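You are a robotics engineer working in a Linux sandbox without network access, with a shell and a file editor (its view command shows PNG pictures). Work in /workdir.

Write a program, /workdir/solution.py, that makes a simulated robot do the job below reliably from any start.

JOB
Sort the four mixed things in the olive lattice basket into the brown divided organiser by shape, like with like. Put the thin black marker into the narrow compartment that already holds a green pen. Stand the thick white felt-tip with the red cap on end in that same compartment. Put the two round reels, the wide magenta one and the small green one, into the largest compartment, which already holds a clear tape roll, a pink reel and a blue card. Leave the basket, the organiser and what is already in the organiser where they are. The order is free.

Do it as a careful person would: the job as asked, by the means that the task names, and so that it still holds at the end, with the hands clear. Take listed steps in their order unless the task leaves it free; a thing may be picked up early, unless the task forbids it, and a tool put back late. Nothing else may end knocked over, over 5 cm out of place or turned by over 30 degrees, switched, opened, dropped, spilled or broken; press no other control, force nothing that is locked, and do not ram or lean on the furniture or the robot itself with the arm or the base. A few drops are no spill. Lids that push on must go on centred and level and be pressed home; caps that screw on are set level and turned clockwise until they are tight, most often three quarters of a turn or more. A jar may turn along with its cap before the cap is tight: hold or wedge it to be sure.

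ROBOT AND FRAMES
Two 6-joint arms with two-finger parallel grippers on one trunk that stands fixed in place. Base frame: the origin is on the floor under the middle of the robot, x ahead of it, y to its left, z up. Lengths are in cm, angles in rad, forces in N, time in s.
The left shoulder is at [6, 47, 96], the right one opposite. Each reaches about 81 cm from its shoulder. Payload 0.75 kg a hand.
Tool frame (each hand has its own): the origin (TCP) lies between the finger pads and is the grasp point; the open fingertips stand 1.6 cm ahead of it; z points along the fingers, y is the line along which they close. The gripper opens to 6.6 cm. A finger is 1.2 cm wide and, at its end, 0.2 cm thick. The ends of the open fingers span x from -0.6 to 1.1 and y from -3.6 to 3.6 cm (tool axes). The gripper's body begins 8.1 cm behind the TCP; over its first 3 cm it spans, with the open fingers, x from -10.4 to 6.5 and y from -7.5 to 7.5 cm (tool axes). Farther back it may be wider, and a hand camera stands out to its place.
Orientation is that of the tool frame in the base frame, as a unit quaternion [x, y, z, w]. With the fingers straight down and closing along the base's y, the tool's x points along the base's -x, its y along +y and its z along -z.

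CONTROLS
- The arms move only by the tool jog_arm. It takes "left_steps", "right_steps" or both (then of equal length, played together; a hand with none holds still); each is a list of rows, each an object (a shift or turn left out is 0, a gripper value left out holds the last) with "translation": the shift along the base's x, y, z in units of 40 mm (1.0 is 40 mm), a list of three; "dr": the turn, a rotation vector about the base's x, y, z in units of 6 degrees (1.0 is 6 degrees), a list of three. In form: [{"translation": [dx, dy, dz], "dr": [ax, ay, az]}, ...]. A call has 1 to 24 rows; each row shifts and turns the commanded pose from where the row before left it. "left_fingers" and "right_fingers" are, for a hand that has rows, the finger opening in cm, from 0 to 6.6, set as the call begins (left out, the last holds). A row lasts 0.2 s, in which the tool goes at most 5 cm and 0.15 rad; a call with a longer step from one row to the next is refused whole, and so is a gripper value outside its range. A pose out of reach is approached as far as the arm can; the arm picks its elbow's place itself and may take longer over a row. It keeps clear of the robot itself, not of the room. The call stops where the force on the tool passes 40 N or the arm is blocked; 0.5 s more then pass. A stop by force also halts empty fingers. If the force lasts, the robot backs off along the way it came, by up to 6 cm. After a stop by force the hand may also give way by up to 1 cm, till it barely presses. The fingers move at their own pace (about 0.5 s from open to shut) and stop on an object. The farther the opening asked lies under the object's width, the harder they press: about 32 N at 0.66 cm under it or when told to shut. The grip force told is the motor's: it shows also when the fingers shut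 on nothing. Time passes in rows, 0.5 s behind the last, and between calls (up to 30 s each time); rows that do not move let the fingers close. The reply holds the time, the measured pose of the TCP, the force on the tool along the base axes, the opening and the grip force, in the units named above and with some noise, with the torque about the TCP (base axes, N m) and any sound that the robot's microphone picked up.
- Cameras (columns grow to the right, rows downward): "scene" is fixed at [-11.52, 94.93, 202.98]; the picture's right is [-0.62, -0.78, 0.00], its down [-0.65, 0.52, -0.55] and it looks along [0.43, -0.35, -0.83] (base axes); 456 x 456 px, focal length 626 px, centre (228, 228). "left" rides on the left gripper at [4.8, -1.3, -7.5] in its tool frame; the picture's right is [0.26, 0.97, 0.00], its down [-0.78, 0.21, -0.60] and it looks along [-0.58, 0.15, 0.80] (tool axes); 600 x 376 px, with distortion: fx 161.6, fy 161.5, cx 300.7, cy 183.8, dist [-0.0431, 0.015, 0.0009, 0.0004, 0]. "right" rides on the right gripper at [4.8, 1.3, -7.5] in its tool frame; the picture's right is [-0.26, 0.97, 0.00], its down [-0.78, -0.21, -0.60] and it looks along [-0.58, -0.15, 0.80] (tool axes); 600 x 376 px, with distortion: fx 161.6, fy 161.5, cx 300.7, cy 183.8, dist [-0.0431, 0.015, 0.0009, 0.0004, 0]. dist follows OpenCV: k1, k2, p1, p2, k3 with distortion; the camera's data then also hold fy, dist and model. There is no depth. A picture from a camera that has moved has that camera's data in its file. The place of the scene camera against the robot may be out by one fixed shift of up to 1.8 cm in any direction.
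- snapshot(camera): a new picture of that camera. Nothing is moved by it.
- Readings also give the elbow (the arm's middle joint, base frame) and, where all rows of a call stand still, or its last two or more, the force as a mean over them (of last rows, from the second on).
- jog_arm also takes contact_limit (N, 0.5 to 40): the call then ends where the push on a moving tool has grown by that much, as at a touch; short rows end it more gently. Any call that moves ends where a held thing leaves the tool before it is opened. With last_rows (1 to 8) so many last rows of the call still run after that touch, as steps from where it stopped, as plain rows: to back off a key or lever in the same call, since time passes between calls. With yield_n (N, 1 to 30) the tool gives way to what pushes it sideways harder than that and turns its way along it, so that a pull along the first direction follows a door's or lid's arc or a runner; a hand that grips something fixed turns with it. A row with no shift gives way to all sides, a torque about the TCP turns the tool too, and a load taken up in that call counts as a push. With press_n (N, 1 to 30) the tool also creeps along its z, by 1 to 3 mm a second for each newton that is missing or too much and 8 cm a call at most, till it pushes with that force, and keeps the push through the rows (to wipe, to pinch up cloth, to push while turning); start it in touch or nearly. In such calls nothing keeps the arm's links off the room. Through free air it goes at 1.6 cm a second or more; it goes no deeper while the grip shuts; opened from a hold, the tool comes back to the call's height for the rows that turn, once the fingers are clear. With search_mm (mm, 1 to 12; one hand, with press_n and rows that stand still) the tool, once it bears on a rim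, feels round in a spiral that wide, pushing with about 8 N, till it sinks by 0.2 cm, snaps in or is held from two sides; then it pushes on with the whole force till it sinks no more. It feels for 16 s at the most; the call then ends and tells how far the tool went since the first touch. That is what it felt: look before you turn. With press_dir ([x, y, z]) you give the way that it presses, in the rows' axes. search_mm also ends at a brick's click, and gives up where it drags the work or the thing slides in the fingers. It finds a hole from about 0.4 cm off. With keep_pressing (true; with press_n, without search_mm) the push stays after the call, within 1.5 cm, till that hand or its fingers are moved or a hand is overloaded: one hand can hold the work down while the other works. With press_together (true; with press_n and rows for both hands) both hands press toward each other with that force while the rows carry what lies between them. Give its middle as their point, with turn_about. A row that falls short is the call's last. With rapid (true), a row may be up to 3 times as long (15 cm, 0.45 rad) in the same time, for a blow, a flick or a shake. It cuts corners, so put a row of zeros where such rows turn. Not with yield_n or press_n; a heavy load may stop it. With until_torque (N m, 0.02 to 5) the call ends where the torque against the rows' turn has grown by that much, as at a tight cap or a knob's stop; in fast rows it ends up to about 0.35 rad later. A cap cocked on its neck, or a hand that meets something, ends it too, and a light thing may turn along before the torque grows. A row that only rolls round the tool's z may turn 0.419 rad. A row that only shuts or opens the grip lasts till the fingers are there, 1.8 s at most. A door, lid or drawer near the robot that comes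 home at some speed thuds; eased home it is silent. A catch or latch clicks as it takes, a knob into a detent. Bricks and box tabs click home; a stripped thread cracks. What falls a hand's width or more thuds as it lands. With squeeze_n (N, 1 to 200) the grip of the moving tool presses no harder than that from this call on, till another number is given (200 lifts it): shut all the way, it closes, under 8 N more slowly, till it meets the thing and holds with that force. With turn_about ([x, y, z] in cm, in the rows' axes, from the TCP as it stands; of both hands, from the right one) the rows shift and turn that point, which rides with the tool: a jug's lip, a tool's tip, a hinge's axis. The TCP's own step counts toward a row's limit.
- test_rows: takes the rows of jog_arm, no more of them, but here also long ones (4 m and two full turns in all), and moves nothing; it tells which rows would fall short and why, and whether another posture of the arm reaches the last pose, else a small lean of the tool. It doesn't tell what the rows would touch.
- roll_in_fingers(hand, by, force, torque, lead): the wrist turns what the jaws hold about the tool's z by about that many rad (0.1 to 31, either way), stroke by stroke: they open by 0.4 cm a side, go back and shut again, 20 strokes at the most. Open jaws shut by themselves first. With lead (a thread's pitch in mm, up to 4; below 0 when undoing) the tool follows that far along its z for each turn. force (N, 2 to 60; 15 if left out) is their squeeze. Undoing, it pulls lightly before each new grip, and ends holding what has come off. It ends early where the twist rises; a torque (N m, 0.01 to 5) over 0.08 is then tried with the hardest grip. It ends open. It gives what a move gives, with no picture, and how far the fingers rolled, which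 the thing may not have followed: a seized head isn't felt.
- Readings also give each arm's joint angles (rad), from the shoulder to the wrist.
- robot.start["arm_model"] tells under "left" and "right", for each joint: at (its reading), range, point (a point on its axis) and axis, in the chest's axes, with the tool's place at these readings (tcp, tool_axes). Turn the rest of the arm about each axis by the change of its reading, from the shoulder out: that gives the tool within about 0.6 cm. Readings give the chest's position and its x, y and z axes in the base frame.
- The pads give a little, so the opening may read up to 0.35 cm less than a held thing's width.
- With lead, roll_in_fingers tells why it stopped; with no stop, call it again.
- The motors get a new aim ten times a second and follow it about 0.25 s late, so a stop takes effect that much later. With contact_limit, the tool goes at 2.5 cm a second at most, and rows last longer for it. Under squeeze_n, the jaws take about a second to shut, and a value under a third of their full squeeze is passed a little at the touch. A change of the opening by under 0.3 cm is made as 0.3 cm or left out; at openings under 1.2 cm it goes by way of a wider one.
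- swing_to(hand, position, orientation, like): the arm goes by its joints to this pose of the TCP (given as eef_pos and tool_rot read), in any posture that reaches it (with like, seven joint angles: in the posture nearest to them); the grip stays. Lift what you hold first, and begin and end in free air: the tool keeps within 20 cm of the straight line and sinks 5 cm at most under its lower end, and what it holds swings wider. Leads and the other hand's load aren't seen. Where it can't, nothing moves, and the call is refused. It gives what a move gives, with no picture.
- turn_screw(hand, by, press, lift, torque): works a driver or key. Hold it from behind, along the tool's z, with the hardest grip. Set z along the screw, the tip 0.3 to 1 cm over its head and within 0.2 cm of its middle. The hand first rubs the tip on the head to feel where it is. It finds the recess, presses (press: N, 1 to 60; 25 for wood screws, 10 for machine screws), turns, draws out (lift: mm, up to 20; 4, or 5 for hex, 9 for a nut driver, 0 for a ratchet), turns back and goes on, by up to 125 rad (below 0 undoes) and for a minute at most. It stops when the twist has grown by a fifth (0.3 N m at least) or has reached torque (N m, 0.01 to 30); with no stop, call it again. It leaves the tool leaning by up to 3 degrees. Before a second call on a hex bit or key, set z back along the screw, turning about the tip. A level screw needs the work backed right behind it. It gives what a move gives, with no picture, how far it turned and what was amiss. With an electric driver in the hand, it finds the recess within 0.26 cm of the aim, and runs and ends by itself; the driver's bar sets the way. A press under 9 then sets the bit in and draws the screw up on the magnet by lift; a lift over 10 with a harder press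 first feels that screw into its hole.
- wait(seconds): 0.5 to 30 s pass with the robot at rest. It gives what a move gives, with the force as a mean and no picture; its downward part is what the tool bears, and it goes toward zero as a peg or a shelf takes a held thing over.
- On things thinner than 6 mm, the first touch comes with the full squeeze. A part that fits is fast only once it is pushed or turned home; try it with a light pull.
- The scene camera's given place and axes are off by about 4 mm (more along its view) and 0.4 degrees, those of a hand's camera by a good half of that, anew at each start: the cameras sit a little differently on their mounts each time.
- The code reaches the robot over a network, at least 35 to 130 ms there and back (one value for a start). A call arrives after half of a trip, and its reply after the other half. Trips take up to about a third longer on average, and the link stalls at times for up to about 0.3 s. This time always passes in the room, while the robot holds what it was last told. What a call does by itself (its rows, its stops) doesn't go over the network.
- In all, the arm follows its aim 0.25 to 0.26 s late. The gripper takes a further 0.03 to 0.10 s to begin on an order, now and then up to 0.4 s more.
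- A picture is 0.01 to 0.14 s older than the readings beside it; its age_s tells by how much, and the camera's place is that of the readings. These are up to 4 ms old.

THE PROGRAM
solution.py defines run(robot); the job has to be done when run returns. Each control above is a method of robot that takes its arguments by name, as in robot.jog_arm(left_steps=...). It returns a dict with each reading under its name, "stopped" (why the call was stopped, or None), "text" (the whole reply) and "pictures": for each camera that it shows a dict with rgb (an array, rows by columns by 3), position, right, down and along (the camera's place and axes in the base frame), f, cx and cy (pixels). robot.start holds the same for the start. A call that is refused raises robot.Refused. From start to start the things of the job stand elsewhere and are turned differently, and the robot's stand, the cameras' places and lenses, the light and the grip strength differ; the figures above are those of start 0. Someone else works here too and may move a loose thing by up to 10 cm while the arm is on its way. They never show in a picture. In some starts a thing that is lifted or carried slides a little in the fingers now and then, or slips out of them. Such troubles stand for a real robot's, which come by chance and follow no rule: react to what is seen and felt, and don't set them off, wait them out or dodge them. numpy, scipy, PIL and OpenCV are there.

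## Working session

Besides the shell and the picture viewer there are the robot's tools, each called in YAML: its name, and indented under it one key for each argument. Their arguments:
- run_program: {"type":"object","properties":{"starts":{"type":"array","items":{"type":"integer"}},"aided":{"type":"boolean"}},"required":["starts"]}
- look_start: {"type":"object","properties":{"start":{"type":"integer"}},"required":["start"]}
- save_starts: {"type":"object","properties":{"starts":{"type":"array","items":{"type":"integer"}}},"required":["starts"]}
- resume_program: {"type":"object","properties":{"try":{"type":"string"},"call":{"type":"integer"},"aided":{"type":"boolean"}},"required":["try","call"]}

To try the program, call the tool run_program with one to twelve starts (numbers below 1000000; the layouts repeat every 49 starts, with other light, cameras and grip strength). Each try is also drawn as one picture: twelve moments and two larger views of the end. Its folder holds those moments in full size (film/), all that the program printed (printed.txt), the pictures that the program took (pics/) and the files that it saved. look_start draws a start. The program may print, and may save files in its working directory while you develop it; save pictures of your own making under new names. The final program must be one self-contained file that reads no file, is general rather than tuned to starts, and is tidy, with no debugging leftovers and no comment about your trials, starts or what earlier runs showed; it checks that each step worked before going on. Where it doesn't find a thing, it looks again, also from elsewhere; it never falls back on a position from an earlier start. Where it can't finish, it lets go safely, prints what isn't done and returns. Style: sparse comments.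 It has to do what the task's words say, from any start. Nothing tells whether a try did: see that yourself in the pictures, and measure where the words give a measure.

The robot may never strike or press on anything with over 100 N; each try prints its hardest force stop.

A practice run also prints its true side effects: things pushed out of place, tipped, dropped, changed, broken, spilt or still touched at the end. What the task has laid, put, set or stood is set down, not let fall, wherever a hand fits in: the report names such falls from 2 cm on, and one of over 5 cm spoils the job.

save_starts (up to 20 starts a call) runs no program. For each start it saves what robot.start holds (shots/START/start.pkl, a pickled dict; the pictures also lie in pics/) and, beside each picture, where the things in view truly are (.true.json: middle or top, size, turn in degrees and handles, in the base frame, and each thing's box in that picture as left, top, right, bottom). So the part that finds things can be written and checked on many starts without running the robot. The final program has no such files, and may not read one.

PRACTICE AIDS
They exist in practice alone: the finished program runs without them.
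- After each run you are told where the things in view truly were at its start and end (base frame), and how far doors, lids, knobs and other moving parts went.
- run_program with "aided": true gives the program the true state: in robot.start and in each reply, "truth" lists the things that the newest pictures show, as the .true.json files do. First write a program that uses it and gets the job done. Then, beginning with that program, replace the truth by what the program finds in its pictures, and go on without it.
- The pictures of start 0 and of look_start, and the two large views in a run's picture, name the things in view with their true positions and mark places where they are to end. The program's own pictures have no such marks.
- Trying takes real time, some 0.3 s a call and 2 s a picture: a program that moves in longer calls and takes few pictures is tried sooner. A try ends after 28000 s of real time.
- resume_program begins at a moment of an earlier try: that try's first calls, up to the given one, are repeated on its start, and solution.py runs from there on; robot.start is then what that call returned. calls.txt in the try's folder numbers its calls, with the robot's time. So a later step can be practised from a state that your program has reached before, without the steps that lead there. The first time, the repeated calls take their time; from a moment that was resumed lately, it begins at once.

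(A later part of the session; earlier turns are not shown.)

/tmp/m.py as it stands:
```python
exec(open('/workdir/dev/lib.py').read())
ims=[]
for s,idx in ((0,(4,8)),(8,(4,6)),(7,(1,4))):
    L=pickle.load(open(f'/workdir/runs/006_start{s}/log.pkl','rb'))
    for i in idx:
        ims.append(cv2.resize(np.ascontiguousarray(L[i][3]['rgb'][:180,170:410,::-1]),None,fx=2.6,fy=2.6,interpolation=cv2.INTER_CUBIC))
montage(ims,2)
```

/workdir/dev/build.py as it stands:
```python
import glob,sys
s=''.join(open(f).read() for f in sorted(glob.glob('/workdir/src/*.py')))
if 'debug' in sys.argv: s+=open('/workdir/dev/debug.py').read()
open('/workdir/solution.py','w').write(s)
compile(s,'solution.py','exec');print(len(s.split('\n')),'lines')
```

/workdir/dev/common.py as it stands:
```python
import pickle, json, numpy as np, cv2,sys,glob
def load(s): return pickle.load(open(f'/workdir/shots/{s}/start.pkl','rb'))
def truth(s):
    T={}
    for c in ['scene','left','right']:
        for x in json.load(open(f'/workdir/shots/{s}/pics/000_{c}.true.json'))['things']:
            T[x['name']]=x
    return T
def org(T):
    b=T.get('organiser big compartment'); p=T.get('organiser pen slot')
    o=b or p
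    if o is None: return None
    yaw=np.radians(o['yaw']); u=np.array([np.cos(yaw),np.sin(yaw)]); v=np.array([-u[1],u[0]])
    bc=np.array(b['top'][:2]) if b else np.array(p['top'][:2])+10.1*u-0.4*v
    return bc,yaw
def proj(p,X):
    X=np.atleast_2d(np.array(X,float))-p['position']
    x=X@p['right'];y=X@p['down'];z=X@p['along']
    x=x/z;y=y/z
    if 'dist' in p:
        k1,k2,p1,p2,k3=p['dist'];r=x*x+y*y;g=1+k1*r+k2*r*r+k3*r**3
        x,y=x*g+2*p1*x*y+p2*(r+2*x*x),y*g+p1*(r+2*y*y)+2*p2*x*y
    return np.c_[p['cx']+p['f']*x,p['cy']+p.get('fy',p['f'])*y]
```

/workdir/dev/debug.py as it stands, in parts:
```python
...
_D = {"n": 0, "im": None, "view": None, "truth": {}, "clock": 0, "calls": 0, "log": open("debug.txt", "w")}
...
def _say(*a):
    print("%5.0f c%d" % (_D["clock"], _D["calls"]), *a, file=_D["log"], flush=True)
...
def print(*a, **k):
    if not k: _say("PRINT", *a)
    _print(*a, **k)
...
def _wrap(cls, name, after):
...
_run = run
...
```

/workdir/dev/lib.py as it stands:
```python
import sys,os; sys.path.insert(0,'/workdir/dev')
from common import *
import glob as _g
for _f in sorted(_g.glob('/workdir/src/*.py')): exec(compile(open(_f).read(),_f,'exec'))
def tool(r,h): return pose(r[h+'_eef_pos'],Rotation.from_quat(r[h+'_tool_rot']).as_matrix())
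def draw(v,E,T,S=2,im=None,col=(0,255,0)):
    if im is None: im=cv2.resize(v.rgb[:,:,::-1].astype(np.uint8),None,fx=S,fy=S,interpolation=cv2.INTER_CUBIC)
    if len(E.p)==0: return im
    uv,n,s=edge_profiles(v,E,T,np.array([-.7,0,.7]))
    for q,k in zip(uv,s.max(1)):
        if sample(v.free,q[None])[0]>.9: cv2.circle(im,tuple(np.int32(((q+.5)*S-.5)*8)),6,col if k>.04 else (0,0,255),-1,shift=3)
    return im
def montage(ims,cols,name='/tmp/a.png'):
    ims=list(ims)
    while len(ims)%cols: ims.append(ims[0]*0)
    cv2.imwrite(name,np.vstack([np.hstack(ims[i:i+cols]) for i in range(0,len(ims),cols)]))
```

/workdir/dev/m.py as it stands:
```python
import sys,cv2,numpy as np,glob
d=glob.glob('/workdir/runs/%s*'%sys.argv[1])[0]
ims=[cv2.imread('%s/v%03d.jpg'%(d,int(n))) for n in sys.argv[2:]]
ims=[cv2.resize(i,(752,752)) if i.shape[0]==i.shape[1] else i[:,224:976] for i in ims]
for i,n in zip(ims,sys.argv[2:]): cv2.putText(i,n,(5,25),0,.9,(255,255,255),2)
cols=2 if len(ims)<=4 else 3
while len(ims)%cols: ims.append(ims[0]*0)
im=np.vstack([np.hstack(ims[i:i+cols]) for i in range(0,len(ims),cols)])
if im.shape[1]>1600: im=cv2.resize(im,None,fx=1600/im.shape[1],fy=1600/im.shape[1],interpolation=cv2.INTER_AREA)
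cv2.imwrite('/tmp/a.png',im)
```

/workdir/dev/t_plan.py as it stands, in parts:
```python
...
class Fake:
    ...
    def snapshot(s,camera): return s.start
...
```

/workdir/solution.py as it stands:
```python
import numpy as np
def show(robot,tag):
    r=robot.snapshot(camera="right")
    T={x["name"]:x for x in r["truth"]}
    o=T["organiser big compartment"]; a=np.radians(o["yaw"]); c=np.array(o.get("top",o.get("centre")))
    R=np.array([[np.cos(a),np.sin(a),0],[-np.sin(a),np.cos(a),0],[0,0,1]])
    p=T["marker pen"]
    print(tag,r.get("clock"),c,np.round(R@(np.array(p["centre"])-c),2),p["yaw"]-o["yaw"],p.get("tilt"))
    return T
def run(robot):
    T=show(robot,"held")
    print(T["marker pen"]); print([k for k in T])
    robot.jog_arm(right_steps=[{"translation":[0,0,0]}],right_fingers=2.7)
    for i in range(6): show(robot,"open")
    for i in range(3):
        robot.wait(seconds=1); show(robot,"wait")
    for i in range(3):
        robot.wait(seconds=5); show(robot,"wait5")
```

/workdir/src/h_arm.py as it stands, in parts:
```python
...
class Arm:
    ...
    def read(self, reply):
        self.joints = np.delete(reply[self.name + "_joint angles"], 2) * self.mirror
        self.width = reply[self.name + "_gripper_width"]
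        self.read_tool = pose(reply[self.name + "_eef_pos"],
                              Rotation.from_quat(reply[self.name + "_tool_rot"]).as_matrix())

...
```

```bash
cd /workdir && cat >> dev/debug.py <<'E'
import pickle as _pk
_ARM = ("offset", "lag", "aim", "synced", "mount", "mount_fits", "given_mount", "hold", "home", "looked_from")
def _dump(job, tag):
    r = job.room
    s = {"poses": [i.pose for i in r.items], "cov": r.belief.cov, "scene": r.scene.place, "clutter": np.float16(r.clutter),
         "arms": [dict({k: getattr(a, k) for k in _ARM}, held=a.held and a.held.name) for a in r.arms], "done": [t.name for t in job.done]}
    _pk.dump(s, open("state_c%d.pkl" % _D["calls"], "wb")); _say("STATE", tag)
def _restore(robot, s):
    st = dict(robot.start); st["pictures"] = {}
    for c in ("left", "right", "scene"): st["pictures"].update(robot.snapshot(camera=c)["pictures"])
    robot.start = st; job = Job(robot); r = job.room
    for i, p in zip(r.items, s["poses"]): i.pose = p
    r.belief.cov, r.scene.place, r.clutter = s["cov"], s["scene"], np.float64(s["clutter"])
    for a, x in zip(r.arms, s["arms"]):
        a.__dict__.update(x); a.held = next((t for t in r.things if t.name == x["held"]), None)
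    job.done = {t for t in r.things if t.name in s["done"]}
    return job
def _before(name):
    f = getattr(Job, name)
    def g(job, *a, **k):
        _dump(job, name); return f(job, *a, **k)
    setattr(Job, name, g)
for _n in ("take", "lower", "let_go", "check"): _before(_n)
def _local(name):
    T = _D["truth"]; o = _D.get("org"); p = T.get(name)
    if o is None or p is None: return None
    a = np.radians(o["yaw"]); c = np.array(o.get("top", o.get("centre")))
    return np.round((np.array(p["centre"]) - c) @ rot(a * UP), 2), "yaw", (p["yaw"] - o["yaw"] + 180) % 360 - 180, "tilt", p.get("tilt")
def _watch(room, *a):
    T = _D["truth"]
    _D["org"] = T.get("organiser big compartment", _D.get("org"))
    for n in ("organiser big compartment", "olive lattice basket", "green pen", "pink ribbon", "blue card sheet", "narrow tape roll"):
        if n in T:
            c = np.array(T[n].get("centre", T[n].get("top")))
            if n in _D.setdefault("was", {}) and np.abs(c - _D["was"][n]).max() > 0.15: _say("   MOVED", n, c - _D["was"][n]); _D["was"][n] = c
            _D["was"].setdefault(n, c)
_wrap(Room, "view", lambda v, dt, room, owner: _watch(room))
E
cat > dev/exp.py <<'E'
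# exp.py RUN CALL script.py : solution.py that restores the state of RUN at CALL and runs experiment(job)
import glob,sys,base64,zlib
s=''.join(open(f).read() for f in sorted(glob.glob('/workdir/src/*.py')))+open('/workdir/dev/debug.py').read()
st=open(glob.glob('/workdir/runs/%s*/state_c%s.pkl'%tuple(sys.argv[1:3]))[0],'rb').read()
s+='\nimport base64,zlib\n_STATE=%r\n'%base64.b64encode(zlib.compress(st))+open(sys.argv[3]).read()
s+='\ndef _run(robot):\n    experiment(_restore(robot,_pk.loads(zlib.decompress(base64.b64decode(_STATE)))))\n'
open('/workdir/solution.py','w').write(s);compile(s,'s','exec')
E
python dev/build.py debug; python - <<'E'
import sys;sys.path.insert(0,'/workdir/dev')
from common import *
T=truth(7)
for k in ('organiser pen slot','organiser big compartment','green pen','marker pen','black marker','brown desk organiser'): print(T.get(k))
E
```

```text
1668 lines
{'name': 'organiser pen slot', 'top': [35.1, -82.2, 76.6], 'size': [3.6, 8.4], 'yaw': 69.0}
{'name': 'organiser big compartment', 'top': [39.2, -73.0, 76.6], 'size': [14.0, 8.4], 'yaw': 69.0}
None
{'name': 'marker pen', 'centre': [65.1, -50.9, 77.2], 'size': [13.5, 2.0, 1.8], 'yaw': -135.0, 'tilt': 0, 'foot_top_z': [76.3, 78.1], 'box': [268, 194, 310, 217]}
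{'name': 'black marker', 'centre': [67.9, -53.7, 76.8], 'size': [7.8, 1.1, 1.0], 'yaw': -135.0, 'tilt': 0, 'foot_top_z': [76.3, 77.3], 'box': [272, 206, 295, 218]}
None
```

run_program:
  starts: [0]
  aided: true

```text
start 0: the program ran to its end; ended at 328 s after 204 calls; force stops 0; side effects: magenta ribbon reel was let fall 2 cm into its place; picture: runs/011_start0/film.png
truly, at the start (base frame, cm): black marker middle [46.7, 75.0, 76.8], turned -45.0 degrees; organiser pen slot top [58.2, 40.6, 76.6], turned 53.0 degrees; marker pen middle [43.8, 72.1, 77.2], turned -45.0 degrees; magenta ribbon reel middle [42.6, 65.9, 77.1], turned -45.0 degrees; organiser big compartment top [64.6, 48.4, 76.6], turned 53.0 degrees; green thread reel middle [37.8, 68.9, 77.3], turned -45.0 degrees; cardboard offcut middle [52.2, 50.0, 81.9], turned 139.0 degrees; stick stub middle [51.7, 47.5, 81.2], turned -131.0 degrees; stick stub middle [53.3, 46.3, 81.2], turned -127.0 degrees; half stick middle [55.1, 53.0, 81.5], turned 49.0 degrees; stick stub middle [55.1, 51.6, 81.2], turned 49.0 degrees; half stick middle [55.6, 50.7, 81.0], turned 49.0 degrees; long stick offcut middle [56.7, 50.4, 81.5], turned 49.0 degrees; blue card sheet middle [58.9, 47.2, 80.9], its own corners [[58.3, 44.4, 76.6], [61.6, 48.2, 76.6], [59.6, 50.0, 85.2], [56.5, 46.1, 85.3]], 43% lying open; pink ribbon middle [61.2, 43.3, 82.6], its own corners [[55.3, 43.0, 82.6], [55.4, 42.4, 82.6], [67.1, 43.6, 82.6], [67.0, 44.2, 82.6]], 100% lying open; olive lattice basket middle [42.4, 70.7, 78.3], turned -45.0 degrees
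truly, at the end (base frame, cm): black marker middle [57.2, 41.1, 79.4], turned 137.0 degrees; organiser pen slot top [58.2, 40.6, 76.6], turned 53.0 degrees; marker pen middle [60.6, 37.7, 83.2], turned -38.0 degrees; magenta ribbon reel middle [63.9, 46.1, 77.4], turned -97.0 degrees; organiser big compartment top [64.6, 48.4, 76.6], turned 53.0 degrees; green thread reel middle [64.3, 45.9, 79.2], turned -127.0 degrees; stick stub middle [51.3, 47.0, 81.4], turned -130.0 degrees; cardboard offcut middle [52.2, 50.0, 81.9], turned 139.0 degrees; stick stub middle [51.5, 47.2, 81.3], turned -130.0 degrees; stick stub middle [51.7, 47.5, 81.2], turned -131.0 degrees; stick stub middle [52.1, 46.4, 81.4], turned -130.0 degrees; stick stub middle [52.4, 46.8, 81.3], turned -130.0 degrees; stick stub middle [52.3, 46.7, 81.2], turned -130.0 degrees; stick stub middle [52.8, 45.8, 81.4], turned -130.0 degrees; stick stub middle [53.0, 46.0, 81.3], turned -130.0 degrees; stick stub middle [53.3, 46.3, 81.2], turned -127.0 degrees
Not done: []
```

```bash
cd /workdir && grep -v "reach z" runs/011_start0/debug.txt | cut -c1-200 | sed -n 8,200p; python dev/m.py 011 9 24 30 31
```

```text
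   17 c6 VIEW 3 left [42.59 71.18 94.73]
   17 c6    track basket True [0.99] [42.72 70.79 76.01]  off [ 1.19 -0.16  0.05 -3.33 -0.56 -3.49] 0.1s
   17 c6    find_thing magenta reel True [1.0] [42.9  65.98 77.11] err [0.3  0.08 0.01] tilt 0.0/0 off [ 1.18 -0.14  0.16 -3.32 -0.78 -3.52] 0.1s
   17 c6    find_thing green reel True [1.0] [38.1  69.03 77.3 ] err [ 0.3   0.13 -0.  ] tilt 0.0/0 off [ 1.19 -0.13  0.11 -3.27 -0.74 -3.51] 0.1s
   17 c6    find_thing white felt-tip True [0.49, 0.97, 0.31, 0.21] [44.22 72.24 77.2 ] err [0.42 0.14 0.  ] tilt 0.0/0 off [ 1.17 -0.09  0.12 -3.32 -0.8  -3.49] 0.4s
   17 c6    find_thing black marker True [0.98, 0.43, 0.65, 0.82] [46.99 74.92 76.83] err [ 0.29 -0.08  0.03] tilt 0.0/0 off [ 1.12 -0.11  0.14 -3.34 -0.77 -3.52] 0.3s
   17 c6 GRIP magenta reel 3.1 left [44.74 66.6  78.5 ] z [-0.  0. -1.] 3.05 4.5s
   17 c6 STATE take
   27 c7 TRAVEL left [44.74 66.6  85.5 ] z [-0.  0. -1.] q [0.45 0.42 1.7  0.06 1.03 1.57] left [0.09 0.05 0.07]
   29 c8    fingers 3.05 -> 3.00
   29 c9 VIEW 4 left [44.59 66.34 85.23]
   29 c9    track magenta reel True [1.0] [42.92 65.92 77.1 ] err [0.32 0.02 0.  ] tilt 0.0/0 off [ 1.17 -0.15  0.07 -2.91 -0.81 -3.48] 0.1s
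   29 c9    track basket True [0.87, 0.88] [42.76 70.72 76.01]  off [ 1.22 -0.   -0.02 -3.03 -0.68 -3.46] 0.2s
   31 c11 VIEW 5 left [44.77 66.43 81.46]
   31 c11    track magenta reel True [1.0] [42.85 65.9  77.1 ] err [ 0.25  0.   -0.  ] tilt 0.0/0 off [ 1.1  -0.04 -0.   -2.9  -0.62 -3.58] 0.1s
   38 c16    fingers 0.00 -> 1.84
   41 c18 VIEW 6 left [44.98 66.62 85.87]
   41 c18    held True 0.96 was [ 0.29 -1.9   1.48] [-0.  0. -1.] now [ 0.23 -1.94  1.71] [ 0.07  0.02 -1.  ] w 1.84 err [ 0.21 -0.13 -0.27] tilt 3.8/0
   41 c18 TAKEN magenta reel
   41 c18 STATE lower
   41 c18 PLAN cost 2.0 tilt 23 z [-0.   -0.39 -0.92] [[-2.2, 0.0, 11.7], [-2.2, 0.0, 9.4], [-1.9, 0.2, 7.6], [-2.0, -0.6, 3.6]]
   46 c19 TRAVEL left [64.42 46.26 89.98] z [ 0.31 -0.24 -0.92] q [ 0.06  0.67  1.16 -0.26  1.04  2.22] left [ 0.05 -0.08  0.16]
   46 c20 VIEW 7 left [64.34 46.19 89.87]
   46 c20    held True 0.79 was [ 0.23 -1.94  1.71] [ 0.07  0.02 -1.  ] now [ 0.21 -1.99  1.63] [ 0.06  0.04 -1.  ] w 1.82 err [ 0.22 -0.24 -0.2 ] tilt 22.1/23
   46 c20    track organiser None [None] [64.74 48.43 75.99]  off [ 1.1  -0.04 -0.   -2.9  -0.62 -3.58] 0.0s
   49 c23 VIEW 8 left [64.36 46.17 87.68]
   49 c23    held True 0.84 was [ 0.21 -1.99  1.63] [ 0.06  0.04 -1.  ] now [ 0.23 -1.98  1.62] [ 0.05  0.05 -1.  ] w 1.82 err [ 0.23 -0.15 -0.17] tilt 21.1/22
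   49 c23    track organiser None [None] [64.74 48.43 75.99]  off [ 1.1  -0.04 -0.   -2.9  -0.62 -3.58] 0.0s
   54 c28 VIEW 9 left [64.58 46.56 85.91]
   54 c28    held True 0.92 was [ 0.23 -1.98  1.62] [ 0.05  0.05 -1.  ] now [ 0.25 -1.95  1.63] [ 0.04  0.05 -1.  ] w 1.82 err [ 0.2  -0.15 -0.16] tilt 21.1/23
   54 c28    track organiser None [None] [64.74 48.43 75.99]  off [ 1.1  -0.04 -0.   -2.9  -0.62 -3.58] 0.0s
   66 c38 STATE let_go
   68 c39    fingers 2.67 -> 2.62
   68 c39 LET GO [-1.59 -2.22  4.18]
   83 c52 STATE check
   88 c53 TRAVEL left [61.72 44.44 95.  ] z [ 0. -0. -1.] q [-0.06  0.81  0.67  0.04  1.67  0.07] left [-0.1   0.01 -0.08]
   90 c54    fingers 6.60 -> 6.59
   90 c55 VIEW 10 left [61.87 44.31 95.06]
   90 c55    track organiser True [0.94] [64.83 48.41 75.99]  off [ 1.31 -0.21  0.   -3.05 -0.38 -3.6 ] 0.2s
   90 c55 CHECK magenta reel True [0.93] [-2.37 -0.93  2.2 ] [0.02 0.27 0.96] err [ 0.24 -0.11  0.79] tilt 15.5/0
   90 c55 GRIP green reel 0.3 left [38.44 68.93 78.6 ] z [ 0. -0. -1.] 4.6 1.4s
   90 c55 STATE take
   97 c56 TRAVEL left [38.44 68.93 85.6 ] z [ 0. -0. -1.] q [0.56 0.29 1.87 0.06 0.96 0.65] left [-0.6  -0.21 -0.82]
   99 c57    fingers 4.60 -> 4.60
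  100 c59 VIEW 11 left [38.25 68.89 85.56]
  100 c59    track green reel True [1.0] [38.11 68.94 77.3 ] err [ 0.21  0.04 -0.  ] tilt 0.0/0 off [ 1.32 -0.25 -0.04 -3.22 -0.32 -3.56] 0.1s
  100 c59    track basket True [0.98] [42.65 70.65 76.02]  off [ 1.15  0.15 -0.25 -3.08 -0.19 -3.62] 0.1s
  102 c61 VIEW 12 left [38.53 68.92 81.66]
  102 c61    track green reel True [0.98] [38.05 68.86 77.29] err [ 0.15 -0.04 -0.01] tilt 0.0/0 off [ 1.12  0.09 -0.28 -3.02  0.03 -3.66] 0.1s
  109 c66    fingers 0.00 -> 3.00
  112 c68 VIEW 13 left [38.48 68.86 85.43]
  112 c68    held True 0.86 was [0.27 0.   1.29] [-0. -0. -1.] now [ 0.23 -0.    1.28] [ 0.  0. -1.] w 3.00 err [ 0.25 -0.05  0.05] tilt 0.6/0
  112 c68 TAKEN green reel
  112 c68 STATE lower
  112 c68 PLAN cost 0.2 tilt 11 z [ 0.14 -0.14 -0.98] [[-1.6, -0.6, 11.1], [-1.6, -0.6, 8.8], [-1.6, -0.6, 7.0], [-2.2, -1.0, 5.2]]
  118 c69 TRAVEL left [64.01 46.49 88.31] z [ 0.2   0.03 -0.98] q [-0.04  0.75  1.03  0.09  1.17  1.46] left [-0.08 -0.14  0.18]
  118 c70 VIEW 14 left [64.1  46.48 88.13]
  118 c70    held True 0.86 was [ 0.23 -0.    1.28] [ 0.  0. -1.] now [ 0.29 -0.01  1.27] [-0.01 -0.01 -1.  ] w 3.00 err [ 0.2  -0.19 -0.02] tilt 12.1/12
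  118 c70    track organiser True [0.92] [64.75 48.34 75.99]  off [ 1.19 -0.09 -0.28 -3.06  0.21 -3.84] 0.2s
  123 c75 VIEW 15 left [64.08 46.26 86.16]
  123 c75    held True 1.00 was [ 0.29 -0.01  1.27] [-0.01 -0.01 -1.  ] now [ 0.31 -0.02  1.35] [-0.   -0.02 -1.  ] w 3.00 err [ 0.08 -0.1   0.03] tilt 12.3/12
  123 c75    track organiser True [0.89, 0.9] [64.75 48.34 75.99]  off [ 1.21 -0.08 -0.27 -2.98  0.21 -3.85] 0.4s
  130 c81 VIEW 16 left [63.98 46.26 84.43]
  130 c81    held True 1.00 was [ 0.31 -0.02  1.35] [-0.   -0.02 -1.  ] now [ 0.33 -0.01  1.36] [ 0.01 -0.01 -1.  ] w 3.00 err [ 0.08  0.03 -0.  ] tilt 12.0/12
  130 c81    track organiser True [0.83, 0.83] [64.73 48.34 75.99]  off [ 1.26 -0.05 -0.37 -3.07  0.27 -3.77] 0.4s
  145 c93 STATE let_go
  147 c94    fingers 3.85 -> 3.82
  147 c94 LET GO [-2.18 -1.    5.13]
  156 c102 STATE check
  160 c103 TRAVEL left [61.72 44.35 95.  ] z [ 0. -0. -1.] q [-0.07  0.81  0.67  0.05  1.66  0.07] left [-0.03 -0.05 -0.41]
  162 c104    fingers 6.60 -> 6.59
  162 c105 VIEW 17 left [61.78 44.29 95.42]
  162 c105    track organiser True [0.97] [64.75 48.34 75.99]  off [ 1.25  0.05 -0.33 -3.19 -0.03 -3.79] 0.2s
  162 c105 CHECK green reel True [1.0] [-2.28 -1.28  4.26] [-0.16  0.17  0.97] err [ 0.1  -0.14  1.05] tilt 13.6/0
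  162 c105 GRIP white felt-tip 3.8 left [44.85 71.33 78.29] z [-0.26  0.27 -0.93] 3.5 1.7s
  162 c105 STATE take
  171 c107 TRAVEL left [44.85 71.33 85.29] z [-0.26  0.27 -0.93] q [ 0.39  0.58  1.48  0.43  1.25 -2.03] left [-0.12 -0.01 -0.03]
  173 c108    fingers 3.50 -> 3.50
  173 c109 VIEW 18 left [44.7  71.31 85.3 ]
  173 c109    track white felt-tip True [0.86, 0.87] [44.07 72.11 77.2 ] err [0.17 0.01 0.  ] tilt 0.1/0 off [ 1.16 -0.03 -0.32 -3.45 -0.5  -3.2 ] 0.2s
  173 c109    track basket True [0.9, 0.92] [42.59 70.64 76.03]  off [ 1.07  0.13 -0.22 -3.15 -0.63 -3.76] 0.2s
  175 c111 VIEW 19 left [44.68 71.17 81.32]
  175 c111    track white felt-tip True [0.71, 0.73] [44.08 72.12 77.19] err [ 0.18  0.02 -0.01] tilt 0.0/0 off [ 1.07  0.07 -0.23 -3.1  -0.63 -3.75] 0.2s
  184 c117    fingers 0.00 -> 1.56
  186 c119 VIEW 20 left [44.46 71.21 85.12]
  186 c119    held True 0.62 was [-0.63  0.    1.4 ] [ 0.93  0.   -0.37] now [-0.57  0.04  1.44] [ 0.93  0.01 -0.37] w 1.56 err [ 0.27  0.02 -0.11] tilt 0.1/0
  186 c119 TAKEN white felt-tip
  186 c119 STATE lower
  186 c119 PLAN cost 3.8 tilt 63 z [ 0.71 -0.53 -0.46] [[-10.0, 0.8, 9.9], [-10.0, 0.8, 7.7], [-10.0, 0.8, 5.9], [-10.8, -1.2, 0.9]]
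  203 c122 TRAVEL left [58.01 39.61 93.66] z [ 0.85  0.25 -0.46] q [-0.36  0.3   1.99  1.88  0.58  1.19] left [-0.34  0.01 -0.42]
  203 c123 VIEW 21 left [58.23 39.5  93.97]
  203 c123    held True 0.82 was [-0.57  0.04  1.44] [ 0.93  0.01 -0.37] now [-0.55  0.05  1.46] [ 0.93  0.   -0.36] w 1.56 err [ 0.33 -0.27 -0.28] tilt 80.1/85
  203 c123    track organiser True [0.99] [64.77 48.32 75.99]  off [ 1.2  -0.26 -0.1  -3.46 -0.52 -3.49] 0.2s
  209 c129 VIEW 22 left [57.99 39.43 91.33]
  209 c129    held True 0.87 was [-0.55  0.05  1.46] [ 0.93  0.   -0.36] now [-0.55  0.05  1.46] [ 0.93  0.   -0.36] w 1.56 err [ 0.29 -0.02 -0.02] tilt 79.3/85
  209 c129    track organiser True [0.98] [64.79 48.33 75.99]  off [ 1.31 -0.4  -0.12 -3.71 -0.87 -3.14] 0.2s
  214 c134 VIEW 23 left [57.88 39.67 89.42]
  214 c134    held True 0.88 was [-0.55  0.05  1.46] [ 0.93  0.   -0.36] now [-0.56  0.05  1.47] [ 0.94  0.   -0.35] w 1.56 err [ 0.27  0.1  -0.05] tilt 79.3/85
  214 c134    track organiser True [0.96] [64.8  48.34 75.98]  off [ 1.37 -0.5  -0.18 -3.75 -1.18 -2.86] 0.2s
  230 c146 STATE let_go
  232 c147    fingers 2.71 -> 2.75
  232 c147 LET GO [-10.43  -2.99   8.22]
  236 c149 STATE check
  245 c151 TRAVEL left [61.78 44.35 95.  ] z [ 0. -0. -1.] q [-0.07  0.83  0.67  0.05  1.68  0.06] left [-0.02  0.16  0.16]
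  246 c152    fingers 6.60 -> 6.55
  246 c153 VIEW 24 left [61.83 44.18 94.86]
  246 c153    track organiser True [0.94] [64.84 48.34 75.98]  off [ 1.3  -0.26  0.01 -3.33 -0.44 -3.51] 0.2s
  246 c153 CHECK white felt-tip True [0.87] [-10.81  -3.34   6.93] [-0.   -0.31  0.95] err [ 0.36  0.02 -0.31] tilt 71.9/78
  246 c153 GRIP black marker 1.4 left [44.8  76.9  78.08] z [ 0.27 -0.26 -0.93] 1.96 0.5s
  246 c153 STATE take
  253 c154 TRAVEL left [44.8  76.9  85.08] z [ 0.27 -0.26 -0.93] q [ 0.79  0.6   1.45 -0.36  1.14  1.86] left [ 0.   -0.05 -0.1 ]
  254 c155    fingers 1.96 -> 1.96
  254 c156 VIEW 25 left [44.88 77.01 85.15]
  254 c156    track black marker True [1.0] [46.84 74.89 76.83] err [ 0.14 -0.01  0.03] tilt 0.0/0 off [ 1.37 -0.3   0.08 -3.23 -0.28 -3.48] 0.1s
  254 c156    track basket True [0.63, 0.84] [42.71 70.44 76.05]  off [ 1.32 -0.2   0.17 -3.29 -0.56 -3.29] 0.2s
  256 c158 VIEW 26 left [44.66 76.77 80.87]
  256 c158    track black marker True [0.98] [46.88 74.93 76.82] err [0.18 0.03 0.02] tilt 0.1/0 off [ 1.38 -0.24  0.22 -3.32 -0.51 -3.12] 0.1s
  267 c166    fingers 0.00 -> 0.95
  270 c168 VIEW 27 left [44.66 76.59 84.86]
  270 c168    MOVED olive lattice basket [ 0.1 -0.3  0. ]
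  270 c168    held True 0.92 was [-2.02  0.    2.43] [ 0.93 -0.   -0.37] now [-2.08 -0.09  2.46] [ 0.92  0.02 -0.39] w 0.95 err [ 0.08 -0.1   0.14] tilt 1.1/1
  270 c168 TAKEN black marker
  270 c168 STATE lower
  270 c168 PLAN cost 1.1 tilt 56 z [-0.   -0.83 -0.56] [[-10.2, 1.1, 9.9], [-10.2, 1.1, 7.6], [-10.2, 1.2, 5.8], [-10.2, 2.6, 0.9]]
  278 c170 TRAVEL left [57.58 40.86 92.64] z [ 0.66 -0.5  -0.56] q [ 0.08  0.33  1.92 -1.41  0.62 -1.15] left [-0.1  -0.14  0.18]
  278 c171 VIEW 28 left [57.54 40.95 92.39]
  278 c171    held True 1.00 was [-2.08 -0.09  2.46] [ 0.92  0.02 -0.39] now [-2.07 -0.05  2.65] [ 0.91  0.02 -0.42] w 0.95 err [ 0.41  0.07 -0.21] tilt 80.9/78
  278 c171    track organiser True [0.98] [64.84 48.4  75.98]  off [ 1.3  -0.08  0.14 -3.03 -0.19 -3.29] 0.2s
  283 c175 VIEW 29 left [57.29 41.12 90.47]
  283 c175    held True 0.94 was [-2.07 -0.05  2.65] [ 0.91  0.02 -0.42] now [-2.07 -0.08  2.65] [ 0.91  0.02 -0.42] w 0.95 err [ 0.28 -0.05 -0.42] tilt 80.8/79
  283 c175    track organiser True [0.95] [64.83 48.4  75.98]  off [ 1.32 -0.03 -0.16 -2.77  0.09 -3.72] 0.2s
  289 c181 VIEW 30 left [57.01 41.05 88.52]
  289 c181    held True 0.94 was [-2.07 -0.08  2.65] [ 0.91  0.02 -0.42] now [-2.07 -0.08  2.65] [ 0.91  0.02 -0.41] w 0.95 err [ 0.3  -0.12 -0.27] tilt 80.6/78
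  289 c181    track organiser True [0.92] [64.82 48.39 75.98]  off [ 1.34  0.03 -0.27 -2.74 -0.02 -4.09] 0.2s
  307 c196 STATE let_go
  309 c197    fingers 2.10 -> 2.05
  309 c197 LET GO [-10.2    1.41   7.13]
  313 c199 STATE check
  321 c201 TRAVEL left [61.82 44.39 95.  ] z [ 0. -0. -1.] q [-0.07  0.81  0.68  0.04  1.66  0.06] left [0.12 0.18 0.09]
  323 c202    fingers 6.60 -> 6.59
  323 c203 VIEW 31 left [61.76 44.24 95.  ]
  323 c203    MOVED pink ribbon [ 0.3 -1.2  0. ]
  323 c203    track organiser True [0.81, 0.8] [64.85 48.39 75.98]  off [ 1.25  0.02 -0.26 -3.13 -0.28 -3.86] 0.4s
  323 c203 CHECK black marker True [0.93] [-8.92  1.99  3.6 ] [ 0.04 -0.15  0.99] err [0.68 1.28 0.16] tilt 81.5/40
  328 c204 TRAVEL left [ 31.68  49.29 109.48] z [-0.01 -0.   -1.  ] q [ 0.07 -0.35  1.81  0.05  1.69  0.16] left [ 0.5   0.12 -0.18]
  328 c204 PRINT Not done: []
  328 c204 END
```

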